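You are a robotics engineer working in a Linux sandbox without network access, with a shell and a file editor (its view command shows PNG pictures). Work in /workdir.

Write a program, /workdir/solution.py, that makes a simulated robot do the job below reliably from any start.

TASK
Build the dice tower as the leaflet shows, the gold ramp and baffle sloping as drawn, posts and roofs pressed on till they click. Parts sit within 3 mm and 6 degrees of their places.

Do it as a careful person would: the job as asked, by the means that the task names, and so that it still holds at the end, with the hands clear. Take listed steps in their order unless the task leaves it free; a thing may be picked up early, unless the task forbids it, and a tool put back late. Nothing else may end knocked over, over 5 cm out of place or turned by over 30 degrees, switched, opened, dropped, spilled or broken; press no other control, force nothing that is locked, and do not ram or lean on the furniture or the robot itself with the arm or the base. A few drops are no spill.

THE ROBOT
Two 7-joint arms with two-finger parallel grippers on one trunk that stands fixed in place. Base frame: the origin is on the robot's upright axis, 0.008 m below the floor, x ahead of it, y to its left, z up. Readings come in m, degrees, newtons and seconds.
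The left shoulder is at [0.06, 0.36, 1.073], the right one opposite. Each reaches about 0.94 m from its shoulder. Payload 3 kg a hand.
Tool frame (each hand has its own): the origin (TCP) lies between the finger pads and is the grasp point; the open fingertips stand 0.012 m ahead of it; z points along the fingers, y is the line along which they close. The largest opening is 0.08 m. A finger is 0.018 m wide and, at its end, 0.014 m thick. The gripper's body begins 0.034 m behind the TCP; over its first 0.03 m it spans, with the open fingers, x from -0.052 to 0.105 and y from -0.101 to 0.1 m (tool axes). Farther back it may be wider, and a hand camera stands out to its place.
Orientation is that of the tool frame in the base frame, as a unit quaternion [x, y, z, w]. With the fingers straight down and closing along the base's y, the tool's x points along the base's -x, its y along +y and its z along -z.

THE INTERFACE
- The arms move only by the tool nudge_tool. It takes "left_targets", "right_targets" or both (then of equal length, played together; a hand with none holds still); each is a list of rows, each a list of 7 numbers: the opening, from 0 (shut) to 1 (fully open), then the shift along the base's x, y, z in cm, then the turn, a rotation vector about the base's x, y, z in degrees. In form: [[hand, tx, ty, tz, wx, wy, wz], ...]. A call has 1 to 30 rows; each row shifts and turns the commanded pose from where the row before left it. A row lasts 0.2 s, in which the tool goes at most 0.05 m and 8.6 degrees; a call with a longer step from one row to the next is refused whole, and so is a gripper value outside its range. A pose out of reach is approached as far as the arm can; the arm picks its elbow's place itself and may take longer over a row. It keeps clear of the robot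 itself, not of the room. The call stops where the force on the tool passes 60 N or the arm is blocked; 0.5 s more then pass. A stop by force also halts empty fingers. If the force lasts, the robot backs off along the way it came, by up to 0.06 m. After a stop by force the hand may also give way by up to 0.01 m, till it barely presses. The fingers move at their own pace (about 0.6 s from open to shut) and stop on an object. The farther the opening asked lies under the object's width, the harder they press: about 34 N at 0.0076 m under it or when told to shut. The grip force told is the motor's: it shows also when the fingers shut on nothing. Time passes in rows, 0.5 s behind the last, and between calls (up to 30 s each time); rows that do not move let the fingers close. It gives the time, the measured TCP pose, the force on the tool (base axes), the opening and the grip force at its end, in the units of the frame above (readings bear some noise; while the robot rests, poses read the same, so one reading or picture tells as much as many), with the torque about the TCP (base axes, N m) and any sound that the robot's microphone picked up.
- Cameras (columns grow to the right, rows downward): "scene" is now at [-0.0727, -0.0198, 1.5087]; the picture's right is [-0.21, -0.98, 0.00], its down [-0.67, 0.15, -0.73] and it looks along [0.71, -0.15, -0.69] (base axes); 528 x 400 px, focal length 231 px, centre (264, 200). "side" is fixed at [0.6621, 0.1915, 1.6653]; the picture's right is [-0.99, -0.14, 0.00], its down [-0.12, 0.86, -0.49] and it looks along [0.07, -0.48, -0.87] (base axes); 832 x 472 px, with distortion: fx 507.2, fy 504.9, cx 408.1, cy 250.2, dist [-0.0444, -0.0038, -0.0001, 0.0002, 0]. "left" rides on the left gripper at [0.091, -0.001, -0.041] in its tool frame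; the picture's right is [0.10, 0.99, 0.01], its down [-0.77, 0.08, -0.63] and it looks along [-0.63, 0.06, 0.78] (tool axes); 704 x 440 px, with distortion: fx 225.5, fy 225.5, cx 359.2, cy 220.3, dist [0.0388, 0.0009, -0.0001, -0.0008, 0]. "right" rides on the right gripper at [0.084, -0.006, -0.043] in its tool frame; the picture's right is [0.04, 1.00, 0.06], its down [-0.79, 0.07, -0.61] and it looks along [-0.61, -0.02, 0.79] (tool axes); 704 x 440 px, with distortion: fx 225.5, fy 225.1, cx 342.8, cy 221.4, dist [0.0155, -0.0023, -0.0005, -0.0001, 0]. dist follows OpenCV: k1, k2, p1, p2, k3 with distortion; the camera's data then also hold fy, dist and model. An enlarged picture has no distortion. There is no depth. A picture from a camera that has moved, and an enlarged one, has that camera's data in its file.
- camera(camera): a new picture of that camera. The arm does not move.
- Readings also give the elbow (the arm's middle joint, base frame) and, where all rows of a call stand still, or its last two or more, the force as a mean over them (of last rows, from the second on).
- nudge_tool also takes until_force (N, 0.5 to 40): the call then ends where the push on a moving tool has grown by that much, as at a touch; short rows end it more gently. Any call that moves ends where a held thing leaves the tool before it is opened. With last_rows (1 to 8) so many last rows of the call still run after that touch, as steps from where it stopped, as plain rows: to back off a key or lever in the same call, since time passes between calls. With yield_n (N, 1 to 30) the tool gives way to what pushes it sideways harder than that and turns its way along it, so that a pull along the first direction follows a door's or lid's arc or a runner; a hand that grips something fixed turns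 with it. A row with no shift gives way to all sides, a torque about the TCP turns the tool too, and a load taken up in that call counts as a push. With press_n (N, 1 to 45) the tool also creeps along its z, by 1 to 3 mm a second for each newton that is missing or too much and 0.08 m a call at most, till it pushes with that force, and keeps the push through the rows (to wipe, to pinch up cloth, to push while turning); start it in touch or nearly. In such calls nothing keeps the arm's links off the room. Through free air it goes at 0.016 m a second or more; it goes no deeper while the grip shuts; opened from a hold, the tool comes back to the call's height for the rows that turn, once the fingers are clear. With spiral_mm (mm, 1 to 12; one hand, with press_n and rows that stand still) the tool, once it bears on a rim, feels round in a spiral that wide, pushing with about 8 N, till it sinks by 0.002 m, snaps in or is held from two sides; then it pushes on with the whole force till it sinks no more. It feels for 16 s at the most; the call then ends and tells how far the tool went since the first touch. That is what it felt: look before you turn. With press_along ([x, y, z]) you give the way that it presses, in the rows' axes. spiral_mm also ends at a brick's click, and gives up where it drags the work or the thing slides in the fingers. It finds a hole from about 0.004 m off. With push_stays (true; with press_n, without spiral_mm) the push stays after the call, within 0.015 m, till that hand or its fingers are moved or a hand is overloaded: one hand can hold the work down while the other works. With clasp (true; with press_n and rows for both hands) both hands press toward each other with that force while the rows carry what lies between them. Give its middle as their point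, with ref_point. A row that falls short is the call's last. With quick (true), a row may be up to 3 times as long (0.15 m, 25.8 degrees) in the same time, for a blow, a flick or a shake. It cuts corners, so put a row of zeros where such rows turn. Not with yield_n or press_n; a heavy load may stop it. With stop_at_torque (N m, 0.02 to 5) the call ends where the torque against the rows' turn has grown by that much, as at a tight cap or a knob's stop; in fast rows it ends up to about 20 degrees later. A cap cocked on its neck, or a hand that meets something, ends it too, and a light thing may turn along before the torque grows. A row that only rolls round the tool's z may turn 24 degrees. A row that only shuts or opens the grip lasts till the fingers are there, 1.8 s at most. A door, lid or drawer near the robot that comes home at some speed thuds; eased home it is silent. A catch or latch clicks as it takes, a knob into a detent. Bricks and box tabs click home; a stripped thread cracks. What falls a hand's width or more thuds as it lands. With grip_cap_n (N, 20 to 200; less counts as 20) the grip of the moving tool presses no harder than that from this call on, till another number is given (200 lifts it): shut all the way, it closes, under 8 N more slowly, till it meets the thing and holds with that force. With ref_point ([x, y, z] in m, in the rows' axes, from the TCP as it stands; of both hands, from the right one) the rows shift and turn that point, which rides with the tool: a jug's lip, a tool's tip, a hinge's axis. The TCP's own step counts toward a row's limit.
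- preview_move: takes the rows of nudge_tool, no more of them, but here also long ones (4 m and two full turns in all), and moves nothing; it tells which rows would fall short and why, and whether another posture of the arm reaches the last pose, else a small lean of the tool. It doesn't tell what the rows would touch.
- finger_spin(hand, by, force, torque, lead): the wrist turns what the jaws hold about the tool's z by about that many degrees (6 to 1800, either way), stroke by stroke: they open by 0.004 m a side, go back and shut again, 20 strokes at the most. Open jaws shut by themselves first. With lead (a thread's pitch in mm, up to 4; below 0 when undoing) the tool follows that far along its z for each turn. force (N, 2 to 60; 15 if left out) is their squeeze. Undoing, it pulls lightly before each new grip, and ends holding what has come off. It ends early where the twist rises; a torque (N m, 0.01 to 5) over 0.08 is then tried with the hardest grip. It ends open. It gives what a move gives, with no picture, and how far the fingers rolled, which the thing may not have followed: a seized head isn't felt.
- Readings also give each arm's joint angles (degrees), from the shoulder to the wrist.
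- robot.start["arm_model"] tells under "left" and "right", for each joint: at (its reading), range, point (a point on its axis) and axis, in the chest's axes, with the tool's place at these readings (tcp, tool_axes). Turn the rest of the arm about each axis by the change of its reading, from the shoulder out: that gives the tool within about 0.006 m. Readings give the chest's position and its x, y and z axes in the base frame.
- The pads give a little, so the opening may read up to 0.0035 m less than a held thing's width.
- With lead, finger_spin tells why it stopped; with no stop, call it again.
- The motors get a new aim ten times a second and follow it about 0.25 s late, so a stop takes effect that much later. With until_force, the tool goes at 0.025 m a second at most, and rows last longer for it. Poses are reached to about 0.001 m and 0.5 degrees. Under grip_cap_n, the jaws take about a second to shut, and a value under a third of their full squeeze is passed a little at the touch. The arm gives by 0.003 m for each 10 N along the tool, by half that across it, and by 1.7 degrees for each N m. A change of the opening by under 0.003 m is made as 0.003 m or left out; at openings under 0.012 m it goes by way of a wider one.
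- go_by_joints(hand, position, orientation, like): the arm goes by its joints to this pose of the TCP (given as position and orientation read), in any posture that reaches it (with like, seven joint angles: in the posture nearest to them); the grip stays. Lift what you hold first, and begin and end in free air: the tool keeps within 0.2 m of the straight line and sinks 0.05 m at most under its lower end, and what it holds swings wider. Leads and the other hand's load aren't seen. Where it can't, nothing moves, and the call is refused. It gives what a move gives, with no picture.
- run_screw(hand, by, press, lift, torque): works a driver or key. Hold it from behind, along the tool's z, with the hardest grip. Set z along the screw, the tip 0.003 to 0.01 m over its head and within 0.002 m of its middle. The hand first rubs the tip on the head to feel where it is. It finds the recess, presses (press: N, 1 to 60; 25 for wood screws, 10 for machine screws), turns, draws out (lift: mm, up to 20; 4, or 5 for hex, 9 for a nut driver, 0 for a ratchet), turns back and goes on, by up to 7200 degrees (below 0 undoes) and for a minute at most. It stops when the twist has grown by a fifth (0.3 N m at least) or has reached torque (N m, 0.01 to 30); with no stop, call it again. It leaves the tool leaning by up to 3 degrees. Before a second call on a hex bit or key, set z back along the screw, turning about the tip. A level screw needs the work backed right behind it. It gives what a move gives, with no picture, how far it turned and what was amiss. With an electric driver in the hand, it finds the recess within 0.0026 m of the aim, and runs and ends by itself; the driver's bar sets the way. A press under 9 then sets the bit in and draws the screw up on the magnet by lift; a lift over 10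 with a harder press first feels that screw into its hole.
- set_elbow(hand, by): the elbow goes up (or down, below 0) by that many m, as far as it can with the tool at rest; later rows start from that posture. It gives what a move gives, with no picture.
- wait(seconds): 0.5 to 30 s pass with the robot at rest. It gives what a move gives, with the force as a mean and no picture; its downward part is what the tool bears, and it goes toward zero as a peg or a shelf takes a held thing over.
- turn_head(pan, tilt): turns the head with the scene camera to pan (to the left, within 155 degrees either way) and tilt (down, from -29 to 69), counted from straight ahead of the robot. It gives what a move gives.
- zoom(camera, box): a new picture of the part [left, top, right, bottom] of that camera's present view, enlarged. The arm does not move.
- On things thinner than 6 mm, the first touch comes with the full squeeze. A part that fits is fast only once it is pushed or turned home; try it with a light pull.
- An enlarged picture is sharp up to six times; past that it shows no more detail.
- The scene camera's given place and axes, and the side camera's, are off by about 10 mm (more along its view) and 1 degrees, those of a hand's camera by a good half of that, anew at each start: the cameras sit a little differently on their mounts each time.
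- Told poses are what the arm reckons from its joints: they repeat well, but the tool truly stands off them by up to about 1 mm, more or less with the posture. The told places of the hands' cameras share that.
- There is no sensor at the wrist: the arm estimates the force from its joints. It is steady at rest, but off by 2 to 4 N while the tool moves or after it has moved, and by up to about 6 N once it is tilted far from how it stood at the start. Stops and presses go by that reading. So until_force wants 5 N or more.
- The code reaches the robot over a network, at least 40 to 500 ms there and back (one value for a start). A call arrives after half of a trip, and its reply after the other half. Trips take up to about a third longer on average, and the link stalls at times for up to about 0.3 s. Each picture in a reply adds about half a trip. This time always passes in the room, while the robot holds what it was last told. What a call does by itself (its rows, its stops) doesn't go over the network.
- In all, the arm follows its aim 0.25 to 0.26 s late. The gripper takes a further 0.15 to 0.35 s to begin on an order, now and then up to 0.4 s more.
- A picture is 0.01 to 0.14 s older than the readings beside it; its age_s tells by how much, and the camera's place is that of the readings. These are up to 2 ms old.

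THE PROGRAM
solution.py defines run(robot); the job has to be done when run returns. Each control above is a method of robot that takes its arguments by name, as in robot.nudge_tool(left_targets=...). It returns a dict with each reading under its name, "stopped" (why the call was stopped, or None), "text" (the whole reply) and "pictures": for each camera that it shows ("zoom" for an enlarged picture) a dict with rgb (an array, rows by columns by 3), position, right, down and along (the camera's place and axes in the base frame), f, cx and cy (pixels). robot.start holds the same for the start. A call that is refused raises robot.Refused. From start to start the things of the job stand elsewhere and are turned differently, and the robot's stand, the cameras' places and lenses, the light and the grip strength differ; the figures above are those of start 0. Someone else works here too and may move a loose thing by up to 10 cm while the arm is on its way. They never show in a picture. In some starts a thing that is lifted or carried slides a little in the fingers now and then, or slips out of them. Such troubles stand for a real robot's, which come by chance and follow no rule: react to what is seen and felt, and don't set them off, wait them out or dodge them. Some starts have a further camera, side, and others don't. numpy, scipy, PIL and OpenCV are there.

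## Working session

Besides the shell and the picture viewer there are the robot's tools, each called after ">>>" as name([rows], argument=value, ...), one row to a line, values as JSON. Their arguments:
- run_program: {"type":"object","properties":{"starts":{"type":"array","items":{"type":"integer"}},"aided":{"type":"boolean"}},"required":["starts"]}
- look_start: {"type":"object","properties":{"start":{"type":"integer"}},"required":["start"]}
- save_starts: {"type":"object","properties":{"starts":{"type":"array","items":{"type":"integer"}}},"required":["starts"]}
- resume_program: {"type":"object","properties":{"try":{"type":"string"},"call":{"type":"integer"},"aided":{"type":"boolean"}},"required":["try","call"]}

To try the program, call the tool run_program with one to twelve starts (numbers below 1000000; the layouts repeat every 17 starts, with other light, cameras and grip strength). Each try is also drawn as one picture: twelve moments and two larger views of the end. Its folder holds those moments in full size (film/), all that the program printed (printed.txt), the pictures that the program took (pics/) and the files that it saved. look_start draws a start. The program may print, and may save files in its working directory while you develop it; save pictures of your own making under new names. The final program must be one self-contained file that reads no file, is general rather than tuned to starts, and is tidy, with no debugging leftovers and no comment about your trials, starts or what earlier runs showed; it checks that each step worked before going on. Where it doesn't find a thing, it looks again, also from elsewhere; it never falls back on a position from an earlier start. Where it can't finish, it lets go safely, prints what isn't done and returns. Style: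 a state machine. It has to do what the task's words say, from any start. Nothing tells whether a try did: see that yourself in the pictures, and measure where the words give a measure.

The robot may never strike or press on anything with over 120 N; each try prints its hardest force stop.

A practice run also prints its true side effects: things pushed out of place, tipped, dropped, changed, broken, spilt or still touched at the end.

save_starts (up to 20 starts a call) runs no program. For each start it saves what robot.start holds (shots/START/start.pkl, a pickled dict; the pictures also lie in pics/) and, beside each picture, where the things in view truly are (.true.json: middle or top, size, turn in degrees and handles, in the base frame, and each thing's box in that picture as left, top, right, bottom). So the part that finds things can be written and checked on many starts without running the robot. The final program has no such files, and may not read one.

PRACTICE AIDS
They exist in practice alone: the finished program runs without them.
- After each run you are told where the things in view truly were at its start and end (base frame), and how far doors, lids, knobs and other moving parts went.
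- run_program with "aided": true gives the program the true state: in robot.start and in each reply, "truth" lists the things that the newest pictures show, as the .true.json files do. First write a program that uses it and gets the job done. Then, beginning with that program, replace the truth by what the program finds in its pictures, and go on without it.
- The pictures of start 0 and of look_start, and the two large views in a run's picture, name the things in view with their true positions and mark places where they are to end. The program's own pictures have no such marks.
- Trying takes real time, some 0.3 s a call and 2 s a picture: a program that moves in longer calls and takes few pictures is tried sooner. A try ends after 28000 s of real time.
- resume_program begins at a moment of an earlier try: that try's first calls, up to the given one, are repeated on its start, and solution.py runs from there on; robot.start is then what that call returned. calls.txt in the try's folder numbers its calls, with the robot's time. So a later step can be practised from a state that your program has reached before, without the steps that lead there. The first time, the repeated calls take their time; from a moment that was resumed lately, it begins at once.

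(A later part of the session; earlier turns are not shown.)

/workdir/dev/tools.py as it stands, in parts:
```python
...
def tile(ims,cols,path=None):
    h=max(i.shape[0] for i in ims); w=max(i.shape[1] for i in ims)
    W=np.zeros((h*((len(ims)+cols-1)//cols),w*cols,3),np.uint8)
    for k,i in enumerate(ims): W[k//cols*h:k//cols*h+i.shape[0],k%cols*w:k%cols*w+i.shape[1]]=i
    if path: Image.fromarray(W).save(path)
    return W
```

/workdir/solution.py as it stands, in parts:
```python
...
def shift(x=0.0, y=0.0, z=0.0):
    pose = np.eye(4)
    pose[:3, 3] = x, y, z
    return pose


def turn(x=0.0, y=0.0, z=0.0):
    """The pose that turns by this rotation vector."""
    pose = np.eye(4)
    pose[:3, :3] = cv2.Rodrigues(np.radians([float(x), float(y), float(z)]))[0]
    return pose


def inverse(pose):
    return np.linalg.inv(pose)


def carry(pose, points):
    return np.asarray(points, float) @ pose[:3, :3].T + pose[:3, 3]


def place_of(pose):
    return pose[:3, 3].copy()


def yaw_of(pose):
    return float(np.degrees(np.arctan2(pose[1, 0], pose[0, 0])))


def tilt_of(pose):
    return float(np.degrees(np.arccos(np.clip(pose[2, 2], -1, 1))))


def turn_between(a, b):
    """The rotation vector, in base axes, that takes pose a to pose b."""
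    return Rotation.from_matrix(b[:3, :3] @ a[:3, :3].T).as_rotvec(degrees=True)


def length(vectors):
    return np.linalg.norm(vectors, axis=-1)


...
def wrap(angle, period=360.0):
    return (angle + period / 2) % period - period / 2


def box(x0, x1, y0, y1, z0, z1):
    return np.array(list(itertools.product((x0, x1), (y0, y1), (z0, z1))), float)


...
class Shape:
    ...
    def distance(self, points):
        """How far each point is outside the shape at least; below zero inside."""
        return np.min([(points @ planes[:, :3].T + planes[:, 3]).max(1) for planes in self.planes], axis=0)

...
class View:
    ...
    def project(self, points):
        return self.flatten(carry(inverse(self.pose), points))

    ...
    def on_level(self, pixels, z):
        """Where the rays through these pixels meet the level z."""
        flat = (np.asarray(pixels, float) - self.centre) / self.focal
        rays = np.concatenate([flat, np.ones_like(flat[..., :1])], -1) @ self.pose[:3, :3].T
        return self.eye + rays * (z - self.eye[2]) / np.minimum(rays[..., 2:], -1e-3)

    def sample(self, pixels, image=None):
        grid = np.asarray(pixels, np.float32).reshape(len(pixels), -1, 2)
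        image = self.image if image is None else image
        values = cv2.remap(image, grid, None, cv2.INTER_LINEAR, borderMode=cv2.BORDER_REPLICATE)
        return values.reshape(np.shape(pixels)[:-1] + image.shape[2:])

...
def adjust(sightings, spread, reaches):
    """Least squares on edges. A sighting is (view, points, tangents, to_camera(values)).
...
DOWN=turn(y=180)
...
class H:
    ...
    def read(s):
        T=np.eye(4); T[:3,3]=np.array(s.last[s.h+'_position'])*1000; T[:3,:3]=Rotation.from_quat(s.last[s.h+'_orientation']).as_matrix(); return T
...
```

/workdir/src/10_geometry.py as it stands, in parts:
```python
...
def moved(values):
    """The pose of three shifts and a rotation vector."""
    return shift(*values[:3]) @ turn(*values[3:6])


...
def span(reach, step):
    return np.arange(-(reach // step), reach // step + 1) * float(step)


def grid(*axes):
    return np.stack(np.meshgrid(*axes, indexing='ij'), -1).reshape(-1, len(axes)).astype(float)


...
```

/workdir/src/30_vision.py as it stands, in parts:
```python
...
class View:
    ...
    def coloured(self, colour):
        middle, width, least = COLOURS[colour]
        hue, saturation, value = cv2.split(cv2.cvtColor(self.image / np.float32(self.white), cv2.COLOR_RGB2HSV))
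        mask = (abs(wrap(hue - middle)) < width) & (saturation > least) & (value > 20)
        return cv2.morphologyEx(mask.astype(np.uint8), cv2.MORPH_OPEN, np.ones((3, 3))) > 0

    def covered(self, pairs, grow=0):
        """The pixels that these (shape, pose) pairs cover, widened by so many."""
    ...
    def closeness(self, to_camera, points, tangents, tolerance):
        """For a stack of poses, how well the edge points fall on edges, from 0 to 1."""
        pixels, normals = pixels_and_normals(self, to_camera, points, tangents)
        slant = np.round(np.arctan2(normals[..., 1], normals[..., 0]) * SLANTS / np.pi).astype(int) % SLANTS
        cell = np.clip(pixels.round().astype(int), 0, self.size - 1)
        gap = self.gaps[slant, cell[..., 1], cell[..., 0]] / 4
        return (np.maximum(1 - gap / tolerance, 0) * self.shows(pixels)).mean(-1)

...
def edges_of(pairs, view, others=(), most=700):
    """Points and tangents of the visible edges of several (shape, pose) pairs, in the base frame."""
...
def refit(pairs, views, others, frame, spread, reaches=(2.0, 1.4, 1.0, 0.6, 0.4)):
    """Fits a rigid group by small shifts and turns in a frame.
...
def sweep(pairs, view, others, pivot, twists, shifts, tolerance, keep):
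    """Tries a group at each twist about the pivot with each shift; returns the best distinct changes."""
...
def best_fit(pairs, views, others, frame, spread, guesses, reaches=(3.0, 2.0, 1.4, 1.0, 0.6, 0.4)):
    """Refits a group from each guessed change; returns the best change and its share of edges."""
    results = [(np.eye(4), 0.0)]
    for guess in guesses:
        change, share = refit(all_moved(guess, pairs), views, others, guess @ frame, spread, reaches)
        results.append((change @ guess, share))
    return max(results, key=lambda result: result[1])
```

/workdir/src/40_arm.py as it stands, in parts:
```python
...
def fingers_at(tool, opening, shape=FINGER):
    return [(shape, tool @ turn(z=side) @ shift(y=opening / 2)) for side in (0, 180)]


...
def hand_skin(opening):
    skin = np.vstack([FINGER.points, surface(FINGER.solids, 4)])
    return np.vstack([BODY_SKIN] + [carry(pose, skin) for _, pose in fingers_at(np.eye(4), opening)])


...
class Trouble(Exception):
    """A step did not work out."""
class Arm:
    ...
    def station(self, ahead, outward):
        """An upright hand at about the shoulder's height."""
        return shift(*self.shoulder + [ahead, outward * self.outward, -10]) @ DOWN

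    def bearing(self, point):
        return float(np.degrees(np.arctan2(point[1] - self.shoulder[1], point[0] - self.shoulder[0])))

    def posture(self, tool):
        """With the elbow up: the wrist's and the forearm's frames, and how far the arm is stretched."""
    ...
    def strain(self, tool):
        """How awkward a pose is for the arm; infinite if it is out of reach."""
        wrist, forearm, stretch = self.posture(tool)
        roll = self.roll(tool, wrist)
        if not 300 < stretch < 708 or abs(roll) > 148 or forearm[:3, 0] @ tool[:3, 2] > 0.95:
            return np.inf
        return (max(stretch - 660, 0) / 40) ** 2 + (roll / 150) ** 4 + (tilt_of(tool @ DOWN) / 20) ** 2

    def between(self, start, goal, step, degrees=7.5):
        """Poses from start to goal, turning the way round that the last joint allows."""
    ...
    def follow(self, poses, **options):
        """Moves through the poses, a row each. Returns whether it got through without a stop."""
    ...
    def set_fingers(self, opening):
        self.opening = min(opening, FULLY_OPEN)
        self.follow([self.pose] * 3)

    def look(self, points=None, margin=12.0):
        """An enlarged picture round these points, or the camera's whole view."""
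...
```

```bash
cd /workdir && cat > src/50_table.py <<'EOF'


# --------------------------------------------------------------- the table

HEADROOM = 25.0


@dataclass(eq=False)
class Thing:
    kind: Kind
    pose: np.ndarray
    seat: Seat = None
    racked: bool = False

    @property
    def corners(self):
        return carry(self.pose, self.kind.shape.corners)

    @property
    def middle(self):
        return carry(self.pose, self.kind.shape.middle)


def pairs_of(things):
    return [(thing.kind.shape, thing.pose) for thing in things]


class Table:
    """What is known of the table top. The front's frame lies on the near edge, with x inward."""

    def __init__(self, kit, courtyard_pose):
        self.kit = kit
        self.level = courtyard_pose[2, 3] - PLINTH * kit.scale
        self.courtyard = Thing(kit.courtyard, courtyard_pose)
        self.things = [self.courtyard]
        self.front = None

    def all_but(self, *some):
        return [thing for thing in self.things if thing not in some]

    def loose(self, *kinds):
        return [thing for thing in self.things if thing.kind in kinds and not thing.seat]

    @property
    def tower(self):
        return [self.courtyard] + [thing for thing in self.things if thing.seat]

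    @property
    def ceiling(self):
        """The height over which a hand meets nothing."""
        tallest = max(thing.corners[:, 2].max() for thing in self.tower)
        return max(tallest, self.level + 136 * self.kit.scale) + HEADROOM

    def put_courtyard(self, pose):
        for thing in self.tower:
            thing.pose = pose @ thing.seat.pose if thing.seat else pose

    def open_seats(self):
        """The empty seats of the leaflet's first unfinished step."""
        taken = [thing.seat for thing in self.things]
        steps = ([seat for seat in step if seat not in taken] for step in self.kit.steps)
        return next((step for step in steps if step), [])


class Terrain:
    """A height map of some things, with a cell for each square millimetre."""
    ORIGIN, CELLS = np.array([200, -1150]), np.array([1000, 2300])

    def __init__(self, things, level):
        self.level = level
        self.exact = np.zeros(self.CELLS, np.uint8)
        solids = [carry(thing.pose, solid) for thing in things for solid in thing.kind.shape.solids]
        for solid in sorted(solids, key=lambda corners: corners[:, 2].max()):
            eighths = (8 * (solid[:, :2] - self.ORIGIN))[:, ::-1].round().astype(np.int32)
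            height = int(np.clip(np.ceil(solid[:, 2].max() - level), 1, 255))
            cv2.fillConvexPoly(self.exact, cv2.convexHull(eighths), height, shift=3)
        self.close = cv2.dilate(self.exact, np.ones((3, 3)))
        self.wide = cv2.dilate(self.exact, np.ones((11, 11)))

    def at(self, layer, points):
        cells = np.clip((points[..., :2] - self.ORIGIN).round().astype(int), 0, self.CELLS - 1)
        return layer[cells[..., 0], cells[..., 1]]

    def sunk(self, layer, points):
        return float((self.at(layer, points) - points[:, 2]).max()) + self.level

    def lack(self, arm, tool, opening):
        """How much higher the hand has to be to touch nothing, and to have some room besides."""
        wrist, forearm, _ = arm.posture(tool)
        hand = carry(tool, hand_skin(round(opening)))
        links = self.sunk(self.wide, np.vstack([carry(wrist, WRIST_SKIN), carry(forearm, FOREARM_SKIN)]))
        return max(self.sunk(self.close, hand) + 1, links + 10, 0), max(self.sunk(self.wide, hand) + 1, links + 30, 0)

    def distances(self):
        """The layer of distances to the nearest thing."""
        return cv2.distanceTransform((self.exact == 0).astype(np.uint8), cv2.DIST_L2, 5)
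EOF
cat > src/60_scout.py <<'EOF'


# ----------------------------------------------------------- finding things

ON_TABLE = (4, 4, 0.2, 0, 0, 4)
ALL_YAWS = [turn(z=yaw) for yaw in range(0, 360, 6)]


def flat_shifts(reach, step):
    return grid(span(reach, step), span(reach, step), [0])


def patches(mask, bridge=0):
    """The pixels of each patch in a mask, the largest first; gaps of up to bridge pixels don't part them."""
    joined = cv2.dilate(mask.astype(np.uint8), np.ones((int(bridge) + 1,) * 2))
    count, labels = cv2.connectedComponents(joined)
    found = [np.argwhere(mask & (labels == label))[:, ::-1] for label in range(1, count)]
    return sorted((pixels for pixels in found if len(pixels) > 20), key=len, reverse=True)


def area_of(points):
    return cv2.contourArea(cv2.convexHull(points[:, :2].astype(np.float32)))


class Crew:
    """Both arms, of which one works at a time, and what their cameras find out about the table."""

    def __init__(self, robot):
        self.arms = [Arm(robot, 'right'), Arm(robot, 'left')]
        self.out = set(self.arms)
        self.table = None
        self.pad_sightings = {}

    def cruising(self, tool, load=()):
        """The tool's pose raised or lowered till it and its load, given in its frame, just clear everything."""
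        lowest = carry(tool, np.vstack([BODY.corners, FINGER.corners, *load]))[:, 2].min()
        return shift(z=self.table.ceiling - lowest) @ tool if self.table else tool

    def travel(self, arm, goal, load=()):
        """Clears the other arm away, then goes up, across and down to the goal."""
        for other in self.out - {arm}:
            self.park(other)
        self.out.add(arm)
        return self._go_over(arm, goal, load)

    def park(self, arm):
        self._go_over(arm, arm.station(370, 110))
        self.out.discard(arm)

    def _go_over(self, arm, goal, load=()):
        start = arm.pose
        height = max(self.cruising(pose, load)[2, 3] for pose in [start] + arm.between(start, goal, 200))
        up, over = (shift(z=max(height - pose[2, 3], 0)) @ pose for pose in (start, goal))
        step = 28 if len(load) else 45
        return arm.follow(arm.between(start, up, step) + [up] + arm.between(up, over, step) + [over]
                          + arm.between(over, goal, 12) + [goal])

    def vantage(self, arm, point, heading=0, distance=290, slants=(18, 34)):
        """A pose from which the arm's camera sees the point, with the hand turned by heading; or None."""
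        for lean, slant in itertools.product((0, 15, 30), slants):
            attitude = turn(z=arm.bearing(point)) @ turn(y=-lean) @ turn(z=heading) @ DOWN
            seen_at = place_of(arm.mount) + carry(turn(y=-slant), [0, 0, distance])
            tool = shift(*point - carry(attitude, seen_at)) @ attitude
            tool = max(tool, self.cruising(tool), key=lambda pose: pose[2, 3])
            if arm.strain(tool) < np.inf:
                return tool
        return None

    def nearest_arm(self, point):
        return min(self.arms, key=lambda arm: length(point - arm.shoulder) + 60 * (arm not in self.out))

    def views_of(self, corners, headings, arm=None, margin=15, **how):
        middle = (corners.min(0) + corners.max(0)) / 2
        arm = arm or self.nearest_arm(middle)
        poses = [self.vantage(arm, middle, heading, **how) for heading in headings]
        return [arm.look(corners, margin) for pose in poses if pose is not None and self.travel(arm, pose)]

    def overviews(self, near=None):
        """Yields arms and their whole views from station to station, first round and second."""
        right, left = self.arms
        for ahead, offsets in ((530, (-260, -20, 210)), (640, (-330, -130, 110)), (450, (-330, -130, 110))):
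            stations = [(arm, arm.station(ahead, offset)) for arm in (right, left) for offset in offsets]
            if near is not None:
                stations.sort(key=lambda station: abs(station[1][1, 3] - near[1]))
            for arm, pose in stations:
                self.travel(arm, pose)
                yield arm, arm.look()

    def calibrate(self, arm):
        """Learns how the camera sits on the hand from the finger pads, and its tint from the table."""
        for ahead, outward in ((580, -130), (520, -200), (640, -40)):
            self.travel(arm, arm.station(ahead, outward))
            arm.mount_error = np.eye(4)
            sightings = []
            for opening in (14, 46, FULLY_OPEN):
                arm.set_fingers(opening)
                pads = fingers_at(arm.pose, arm.width, PAD)
                view = arm.look([carry(pose, PAD.corners) for _, pose in pads], 14)
                view.blockers = fingers_at(arm.pose, arm.width, LINK)
                sightings.append((view, *edges_of(pads, view, most=300), inverse(view.pose)))
            tries = np.array([shift(*offset) for offset in grid(span(16, 1), span(16, 1), span(18, 3))])
            scores = sum(view.closeness(tries @ told, points[::3], tangents[::3], 1.5 * view.focal / 100)
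                         for view, points, tangents, told in sightings)
            arm.mount_error = inverse(tries[scores.argmax()])
            self.pad_sightings[arm] = sightings
            values, matched = adjust(self._pads_seen(arm), (3, 3, 3, 0.2, 0.2, 0.5), (1.5, 1.2, 0.8, 0.5, 0.3, 0.3))
            arm.mount_error = arm.mount_error @ moved(values)
            if np.concatenate(matched).mean() > 0.55:
                image = arm.look().image
                pixels = image[:len(image) // 2].reshape(-1, 3)
                pixels = pixels[(pixels.min(1) > 0.7 * pixels.max(1)) & (pixels.min(1) > 30) & (pixels.max(1) < 250)]
                if len(pixels):
                    arm.white = np.median(pixels / pixels.mean(1, keepdims=True), axis=0)
                return
        raise Trouble(f'the {arm.side} camera does not make out its fingers')

    def _pads_seen(self, arm):
        return [(view, points, tangents, lambda values, told=told: inverse(arm.mount_error @ moved(values)) @ told)
                for view, points, tangents, told in self.pad_sightings[arm]]

    def find_courtyard(self):
        """Finds the courtyard by its lawn, and from it the table's height and the kit's size."""
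        kit = Kit(0.96)
        for arm, wide in self.overviews():
            for pixels in patches(wide.coloured('green'))[:3]:
                pose, eye = self._courtyard_at(kit, arm, wide, pixels)
                if pose is not None and self._measure_courtyard(kit, arm, pose, eye):
                    return
        raise Trouble('the courtyard is nowhere to be seen')

    @staticmethod
    def _courtyard_at(kit, arm, wide, pixels):
        below = 100 * np.sqrt(7300 / max(area_of(wide.on_level(pixels, wide.eye[2] - 100)), 1))
        lawn = wide.on_level(pixels, wide.eye[2] - below).mean(0)
        if not 220 < below < 600 or length((lawn - arm.shoulder)[:2]) > 900:
            return None, None
        view = arm.look(lawn, 140)
        fits = []
        for farther in (0.92, 1.0, 1.08):
            pivot = view.eye + farther * (lawn - view.eye)
            pose = shift(*pivot + np.multiply([98, 0, 10], kit.scale))
            pairs = [(kit.courtyard.shape, pose)]
            guesses = sweep(pairs, view, (), pivot, ALL_YAWS, flat_shifts(15, 3), 5, 2)
            change, share = best_fit(pairs, [view], (), pose, (15, 15, 15, 0, 0, 5), guesses, (6, 5, 4, 3, 2, 1.5, 1))
            fits.append((share, change @ pose))
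        share, pose = max(fits, key=lambda fit: fit[0])
        return (pose, view.eye) if share > 0.4 else (None, None)

    def _measure_courtyard(self, kit, arm, pose, eye):
        """One view leaves size and distance open; views from all round settle both, and the camera's tilt."""
        def swell(centre, factor):
            return shift(*centre) @ np.diag([factor, factor, factor, 1]) @ shift(*-centre)

        def placed(values):
            return shift(*values[6:9]) @ rough @ turn(z=values[9]) @ swell(np.zeros(3), 1 + values[10] / 100)

        self.table = Table(kit, pose)
        plinth = carry(pose, box(-90, 56, -56, 56, 0, 0))
        views = self.views_of(plinth, np.array([85, 0, -90, -180]) * arm.outward, arm, 25, slants=(24, 36))
        if len(views) < 3:
            return False
        seen = [(view, *edges_of([(kit.courtyard.shape, pose)], view)) for view in views]
        tries = np.array([swell(eye, factor) for factor in 1 + span(0.14, 0.003)])
        scores = sum(view.closeness(inverse(view.pose) @ tries, points, tangents, 3 * view.per_mm(place_of(pose)))
                     for view, points, tangents in seen)
        rough = tries[scores.argmax()] @ pose
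        sightings = [(view, points, tangents,
                      lambda values, view=view: inverse(view.pose @ moved(values)) @ placed(values) @ inverse(pose))
                     for view, points, tangents in seen]
        values, matched = adjust(sightings + self._pads_seen(arm), (2, 2, 2, 0.5, 0.5, 0.5, 5, 5, 5, 3, 2),
                                 (4, 3, 2.5, 2, 1.5, 1, 0.7, 0.5, 0.5))
        if np.concatenate(matched[:len(views)]).mean() < 0.4:
            return False
        arm.mount_error = arm.mount_error @ moved(values)
        final = placed(values)
        self.table = Table(Kit(kit.scale * final[2, 2]), shift(*place_of(final)) @ turn(z=yaw_of(final)))
        return True

    def stocked(self, kind, pose):
        """A thing of this kind, and what stands in it if it is a rack."""
        kit = self.table.kit
        stock = {kit.post_rack: kit.post, kit.wall_rack: kit.plain}.get(kind)
        return [Thing(kind, pose)] + [Thing(stock, pose @ shift(x * kit.scale, 0, SLOT_FLOOR * kit.scale), racked=True)
                                      for x in (SLOTS if stock else ())]

    def hunt(self, wanted, near=None):
        """Looks from station to station till a thing of each wanted kind is added to the table's."""
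        wanted = list(wanted)
        for arm, wide in self.overviews(near):
            self.spot(wanted, arm, wide)
            if not wanted:
                return
        raise Trouble('not found: ' + ', '.join(kind.name for kind in wanted))

    def spot(self, wanted, arm, wide):
        """Tries the wanted kinds on each coloured patch that no known thing accounts for."""
        table = self.table
        for colour in dict.fromkeys(kind.colour for kind in wanted):
            per_mm = wide.focal / (wide.eye[2] - table.level)
            unknown = wide.coloured(colour) & ~wide.covered(pairs_of(table.things) + wide.blockers, 4 * per_mm)
            for pixels in patches(unknown, 0 if colour == 'red' else 8 * per_mm):
                ground = wide.on_level(pixels, table.level + 10)
                middle = ground.mean(0)
                if (not 150 < area_of(ground) < 150000 or abs(middle[1] - wide.eye[1]) > 300
                        or min(length((middle - each.shoulder)[:2]) for each in self.arms) > 960):
                    continue
                view = None
                for kind in [kind for kind in wanted if kind.colour == colour]:
                    if area_of(ground) > 0.2 * area_of(kind.shape.corners):
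                        view = view or arm.look(ground, 35)
                        things = self._recognise(kind, view, ground)
                        if things:
                            table.things += things
                            wanted.remove(kind)

    def _recognise(self, kind, view, ground):
        """The things that a part of this kind on this patch of ground makes, if the view bears it out."""
        others = pairs_of(self.table.things)
        step = float(np.clip(kind.shape.radius / 16, 2, 5))
        middle = np.r_[(ground.min(0) + ground.max(0))[:2] / 2, self.table.level]
        rim = cv2.convexHull((ground - middle)[:, :2].astype(np.float32))
        shifts = flat_shifts(np.ptp(ground, axis=0).max() / 2 + 15, step)
        shifts = shifts[[cv2.pointPolygonTest(rim, (x, y), True) > -15 for x, y, _ in shifts]]
        best = (0.0, [])
        for rest in kind.rests:
            pose = shift(*middle - carry(rest, kind.shape.middle) * [1, 1, 0]) @ rest
            pairs = pairs_of(self.stocked(kind, pose))
            yaws = ALL_YAWS[:len(ALL_YAWS) // len(kind.turns)] if tilt_of(rest) < 1 else ALL_YAWS
            guesses = sweep(pairs, view, (), middle, yaws, shifts, 1.4 * step, 5)
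            change, share = best_fit(pairs, [view], others, shift(*middle), (4, 4, 1, 0, 0, 4), guesses,
                                     (5, 4, 3, 2, 1.4, 1))
            if share > best[0]:
                best = (share, self.stocked(kind, change @ pose))
        share, things = best
        if share < 0.5 or not self._colour_fits(things, view, others):
            return []
        return things

    @staticmethod
    def _colour_fits(things, view, others):
        """Whether the colour fills a fair part of the things' outline, and stops there."""
        per_mm = view.per_mm(things[0].middle)
        free = ~view.covered(others + view.blockers, 2 * per_mm)
        colour = view.coloured(things[0].kind.colour) & free
        inside, near, around = (view.covered(pairs_of(things), grow * per_mm) for grow in (0, 2, 8))
        return ((colour & inside).sum() > 0.2 * inside.sum()
                and (colour & around & ~near).sum() < 0.25 * (around & ~near).sum())

    def inspect_racks(self):
        """Fits the racks from close by and tells their walls apart."""
        kit, table = self.table.kit, self.table
        tints = {}
        for rack in sorted(table.loose(kit.post_rack, kit.wall_rack), key=lambda thing: -thing.pose[1, 3]):
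            group = [thing for thing in table.things if thing is rack or thing.racked and
                     rack.kind.shape.distance(carry(inverse(rack.pose), [place_of(thing.pose)]))[0] < 0]
            others = pairs_of(table.all_but(*group))
            arm = self.nearest_arm(rack.middle)
            facing = wrap(yaw_of(rack.pose) - arm.bearing(rack.middle), 180)
            views = self.views_of(np.vstack([thing.corners for thing in group]), (facing - 22, facing + 22), arm,
                                  slants=(36,))
            change, share = refit(pairs_of(group), views, others, rack.pose, ON_TABLE, (5, 4, 3, 2, 1.4, 1, 0.6))
            if share < 0.35:
                raise Trouble(f'the {rack.kind.name} does not look as it should')
            change = shift(z=table.level - (change @ rack.pose)[2, 3]) @ change
            for thing in group:
                thing.pose = change @ thing.pose
            for wall in group:
                if wall.kind is kit.plain:
                    tints[wall] = [self._warmth(wall, views, across, heights)
                                   for across, heights in ((26, (42, 44, 46)), (8, (20, 24, 28)))]
        walls = sorted(tints, key=lambda wall: tints[wall][0])
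        for wall in walls[4:]:
            wall.kind = kit.window
        max(walls[:4], key=lambda wall: tints[wall][1] - tints[wall][0]).kind = kit.gate
        return tints

    def _warmth(self, wall, views, across, heights):
        """How much redder than blue a wall looks there: cream bricks do, and the rack seen through the gate."""
        colours = []
        for view in views:
            side = 2 * np.sign(carry(inverse(wall.pose), view.eye)[0])
            points = carry(wall.pose, grid([side], span(across, 2), heights) * self.table.kit.scale)
            colours.append(view.sample(view.project(points)) / view.white)
        red, _, blue = np.vstack(colours).T
        return float(np.median((red - blue) / (red + blue + 1)))

    def find_front(self):
        """Finds the table's near edge, which runs across the racks; else keeps behind the nearest thing."""
        table = self.table
        rack = table.loose(table.kit.post_rack)[0].pose
        frame = shift(*place_of(rack)) @ turn(z=wrap(yaw_of(rack), 180))
        nearest = min(carry(inverse(frame), thing.corners)[:, 0].min() for thing in table.things)
        table.front = frame @ shift(nearest)
        line = grid([0], span(220, 4), [0])
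        tangents = np.tile([0.0, 1.0, 0.0], (len(line), 1))
        for aside in (-100, 100):
            arm = self.nearest_arm(carry(frame, [0, aside, 0]))
            pose = self.vantage(arm, carry(frame, [nearest - 100, aside, 0]), distance=330)
            if pose is None or not self.travel(arm, pose):
                continue
            view = arm.look()
            for x in np.arange(nearest + 15, nearest - 220, -1):
                tries = np.array([frame @ shift(x, aside) @ turn(z=yaw) for yaw in span(2, 0.5)])
                scores = view.closeness(inverse(view.pose) @ tries, line, tangents, 3)
                if scores.max() > 0.55:
                    table.front = tries[scores.argmax()]
                    return

    def survey(self):
        for arm in reversed(self.arms):
            self.calibrate(arm)
        self.find_courtyard()
        kit = self.table.kit
        self.hunt([kit.post_rack] + 2 * [kit.wall_rack] + [kit.baffle, kit.ramp, kit.crown] + 4 * [kit.roof],
                  near=self.arms[0].station(0, 400)[:3, 3])
        self.inspect_racks()
        self.find_front()
EOF
cat > dev/hooks.py <<'EOF'


# ---- development hooks
import pickle, time, traceback, builtins
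np.set_printoptions(suppress=True, precision=2, linewidth=200)
_LOG = open('log.txt', 'w'); _T0 = time.time(); _N = [0]; _SAVE = dict(views=[])
def log(*a):
    print('[%3d %4.0fs]' % (_N[0], time.time() - _T0), *a, file=_LOG, flush=True)
def brief(T): return '%s yaw %.1f tilt %.1f' % (place_of(T).round(1), yaw_of(T), tilt_of(T))
class Counting:
    def __init__(s, r): s._r = r; s.start = r.start; s.Refused = r.Refused; s.truth = {}
    def __getattr__(s, n):
        def call(**k):
            out = getattr(s._r, n)(**k); _N[0] += 1
            extra = [l for l in out['text'].split('\n') if l and not l.startswith(('clock', 'left_', 'right_', 'chest', 'head ', 'left joints', 'right joints'))]
            if extra and n != 'zoom': log('   !', ' | '.join(extra)[:330].replace('the commanded pose now lies on the row\'s line, as far along as the tool got', ''))
            if n == 'zoom': _SAVE['truth'] = out.get('truth')
            return out
        return call
def spy(owner, name, after):
    f = getattr(owner, name) if owner else globals()[name]
    static = owner and isinstance(owner.__dict__[name], staticmethod)
    def g(*a, **k):
        r = f(*a, **k); after(r, *a, **k); return r
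    if owner: setattr(owner, name, staticmethod(g) if static else g)
    else: globals()[name] = g
def _look(v, arm, *a, **k):
    v.n = _N[0]; _SAVE['views'].append(dict(n=v.n, pose=v.pose, tool=arm.pose, width=arm.width, white=arm.white, side=arm.side, truth=_SAVE['truth']))
spy(Arm, 'look', _look)
spy(Crew, 'calibrate', lambda r, c, arm: log('calibrated', arm.side, place_of(arm.mount_error), turn_between(np.eye(4), arm.mount_error), arm.white, 'f', arm.lens['f']))
spy(Crew, '_measure_courtyard', lambda r, c, kit, arm, *a: log('court', r, brief(c.table.courtyard.pose), 'scale %.4f level %.2f' % (c.table.kit.scale, c.table.level), place_of(arm.mount_error), turn_between(np.eye(4), arm.mount_error), _SAVE['shares']))
spy(None, 'adjust', lambda r, *a: _SAVE.update(shares=np.array([m.mean() for m in r[1]])))
spy(None, 'best_fit', lambda r, *a, **k: _SAVE.update(share=r[1]))
spy(Crew, '_courtyard_at', lambda r, *a: log('court at', r[0] is not None and brief(r[0]), _SAVE.get('share')))
spy(Crew, '_recognise', lambda r, c, kind, v, g, *a: log('  recognise', kind.name, 'view', v.n, g.mean(0).round(), 'share %.2f' % _SAVE['share'], 'FOUND ' + brief(r[0].pose) if r else ''))
spy(Crew, 'inspect_racks', lambda r, c: [log('  ', w.kind.name, brief(w.pose), np.array(t)) for w, t in r.items()])
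spy(Crew, 'find_front', lambda r, c: log('front', brief(c.table.front)))
def dump(crew, name):
    t = crew.table
    seats = sum(t.kit.steps, []) if t else []
    pickle.dump(dict(scale=t.kit.scale, level=t.level, front=t.front, things=[(x.kind.name, x.pose, x.seat and seats.index(x.seat), x.racked) for x in t.things],
        arms=[(a.mount, a.mount_error, a.white, a.opening, {k: v for k, v in a.lens.items() if k != 'rgb'}, a in crew.out) for a in crew.arms]) if t else None, open(name, 'wb'))
def compare(crew, truth):
    for t in truth or []:
        c = np.array(t['centre']) * 1000; key = t['name'].split()[-1]
        mine = [x for x in crew.table.things if x.kind.name.split()[-1] == key]
        if mine:
            m = min(mine, key=lambda x: length(x.middle - c)); d = m.middle - c
            dy = wrap(yaw_of(m.pose) - t['yaw'] - 90, 360 / len(m.kind.turns))
            bad = length(d) > 3 or abs(dy) > 2 or (key == 'wall' and m.kind.name != t['name'])
            log('   truth', t['name'], d.round(1), round(dy, 1), 'tilt', t['tilt'], 'BAD' if bad else '')
            if bad: print('BAD', t['name'], m.kind.name, d.round(1), round(dy, 1))
EOF
cat > dev/run_survey.py <<'EOF'
def run(robot):
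    robot = Counting(robot); crew = Crew(robot)
    try:
        crew.survey(); compare(crew, robot.start.get('truth')); print('survey ok', _N[0], round(time.time() - _T0))
    except Exception as e:
        log(traceback.format_exc()); print(repr(e))
    dump(crew, 'table.pkl'); pickle.dump(_SAVE['views'], open('views.pkl', 'wb'))
EOF
cat src/[1-6]*.py dev/hooks.py dev/run_survey.py > solution.py; export OMP_NUM_THREADS=1 OPENBLAS_NUM_THREADS=1; cd /tmp && time python3 -c "
exec(open('/workdir/solution.py').read())
import time;t=time.time();k=Kit(.96);print(time.time()-t,len(BODY_SKIN),len(WRIST_SKIN),len(FOREARM_SKIN),len(hand_skin(30)))
print({v.name:(len(v.shape.points),len(v.grips)) for v in vars(k).values() if isinstance(v,Kind)})"
```

```text
Traceback (most recent call last):
  File "<string>", line 2, in <module>
    exec(open('/workdir/solution.py').read())
    ~~~~^^^^^^^^^^^^^^^^^^^^^^^^^^^^^^^^^^^^^
  File "<string>", line 551, in <module>
  File "<string>", line 136, in __init__
AttributeError: 'function' object has no attribute 'simplices'

real	0m0.514s
user	0m0.354s
sys	0m0.058s
```

>>> run_program(starts=[0,26], aided=true)

```text
start 0: the program crashed; ended at 0 s after 0 calls; force stops 0; side effects: none; picture: runs/011_start0/film.png
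truly, at the start (base frame, m): tower courtyard middle [0.769, -0.309, 0.762], turned -90.0 degrees; dice ramp middle [0.793, -0.009, 0.763], turned -112.0 degrees; gate wall middle [0.699, -0.572, 0.776], turned 76.0 degrees; window wall middle [0.616, -0.551, 0.776], turned -104.0 degrees; plain wall middle [0.658, -0.561, 0.776], turned -104.0 degrees; window wall middle [0.729, -0.095, 0.776], turned -104.0 degrees; plain wall middle [0.741, -0.582, 0.776], turned -104.0 degrees; window wall middle [0.771, -0.105, 0.776], turned 76.0 degrees; plain wall middle [0.854, -0.126, 0.776], turned -104.0 degrees; window wall middle [0.813, -0.115, 0.776], turned -104.0 degrees; dice baffle middle [0.705, 0.052, 0.762], turned -115.0 degrees; battlement crown middle [0.697, -0.77, 0.757], turned -121.0 degrees; grooved post middle [0.705, -0.192, 0.814], turned -104.0 degrees; grooved post middle [0.747, -0.202, 0.814], turned -104.0 degrees; grooved post middle [0.789, -0.212, 0.814], turned -104.0 degrees; grooved post middle [0.83, -0.223, 0.814], turned -104.0 degrees
truly, at the end (base frame, m): tower courtyard middle [0.769, -0.309, 0.762], turned -90.0 degrees; dice ramp middle [0.793, -0.009, 0.763], turned -112.0 degrees; gate wall middle [0.699, -0.572, 0.776], turned 76.0 degrees; window wall middle [0.616, -0.551, 0.776], turned -104.0 degrees; plain wall middle [0.658, -0.561, 0.776], turned -104.0 degrees; window wall middle [0.729, -0.095, 0.776], turned -104.0 degrees; plain wall middle [0.741, -0.582, 0.776], turned -104.0 degrees; window wall middle [0.771, -0.105, 0.776], turned 76.0 degrees; plain wall middle [0.854, -0.126, 0.776], turned -104.0 degrees; window wall middle [0.813, -0.115, 0.776], turned -104.0 degrees; dice baffle middle [0.705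, 0.052, 0.762], turned -115.0 degrees; battlement crown middle [0.697, -0.77, 0.757], turned -121.0 degrees; grooved post middle [0.705, -0.192, 0.814], turned -104.0 degrees; grooved post middle [0.747, -0.202, 0.814], turned -104.0 degrees; grooved post middle [0.789, -0.212, 0.814], turned -104.0 degrees; grooved post middle [0.83, -0.223, 0.814], turned -104.0 degrees
Traceback (most recent call last):
  File "solution.py", line 551, in <module>
    PAD = Shape(pad_solids(), spacing=0.8)
  File "solution.py", line 136, in __init__
    a, b = mesh.points[np.delete(hull.simplices[face], corner)]
                                 ^^^^^^^^^^^^^^
AttributeError: 'function' object has no attribute 'simplices'

start 26: the program crashed; ended at 0 s after 0 calls; force stops 0; side effects: none; picture: runs/011_start26/film.png
truly, at the start (base frame, m): tower courtyard middle [0.789, -0.15, 0.751], turned -62.0 degrees; dice ramp middle [0.833, 0.278, 0.752], turned -81.0 degrees; gate wall middle [0.756, -0.371, 0.765], turned -89.0 degrees; window wall middle [0.712, -0.371, 0.765], turned -89.0 degrees; plain wall middle [0.752, 0.099, 0.765], turned -89.0 degrees; window wall middle [0.708, 0.099, 0.765], turned -89.0 degrees; plain wall middle [0.796, 0.1, 0.765], turned -89.0 degrees; window wall middle [0.8, -0.37, 0.765], turned -89.0 degrees; plain wall middle [0.84, 0.1, 0.765], turned -89.0 degrees; window wall middle [0.844, -0.37, 0.765], turned -89.0 degrees; dice baffle middle [0.686, 0.217, 0.751], turned -116.0 degrees; battlement crown middle [0.813, -0.528, 0.745], turned -39.0 degrees; grooved post middle [0.709, -0.001, 0.804], turned -89.0 degrees; grooved post middle [0.753, -0.001, 0.804], turned -89.0 degrees; grooved post middle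 [0.797, 0.0, 0.804], turned -89.0 degrees; grooved post middle [0.841, 0.0, 0.804], turned -89.0 degrees
truly, at the end (base frame, m): tower courtyard middle [0.789, -0.15, 0.751], turned -62.0 degrees; dice ramp middle [0.833, 0.278, 0.752], turned -81.0 degrees; gate wall middle [0.756, -0.371, 0.765], turned -89.0 degrees; window wall middle [0.712, -0.371, 0.765], turned -89.0 degrees; plain wall middle [0.752, 0.099, 0.765], turned -89.0 degrees; window wall middle [0.708, 0.099, 0.765], turned -89.0 degrees; plain wall middle [0.796, 0.1, 0.765], turned -89.0 degrees; window wall middle [0.8, -0.37, 0.765], turned -89.0 degrees; plain wall middle [0.84, 0.1, 0.765], turned -89.0 degrees; window wall middle [0.844, -0.37, 0.765], turned -89.0 degrees; dice baffle middle [0.686, 0.217, 0.751], turned -116.0 degrees; battlement crown middle [0.813, -0.528, 0.745], turned -39.0 degrees; grooved post middle [0.709, -0.001, 0.804], turned -89.0 degrees; grooved post middle [0.753, -0.001, 0.804], turned -89.0 degrees; grooved post middle [0.797, 0.0, 0.804], turned -89.0 degrees; grooved post middle [0.841, 0.0, 0.804], turned -89.0 degrees
Traceback (most recent call last):
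  File "solution.py", line 551, in <module>
    PAD = Shape(pad_solids(), spacing=0.8)
  File "solution.py", line 136, in __init__
    a, b = mesh.points[np.delete(hull.simplices[face], corner)]
                                 ^^^^^^^^^^^^^^
AttributeError: 'function' object has no attribute 'simplices'
```

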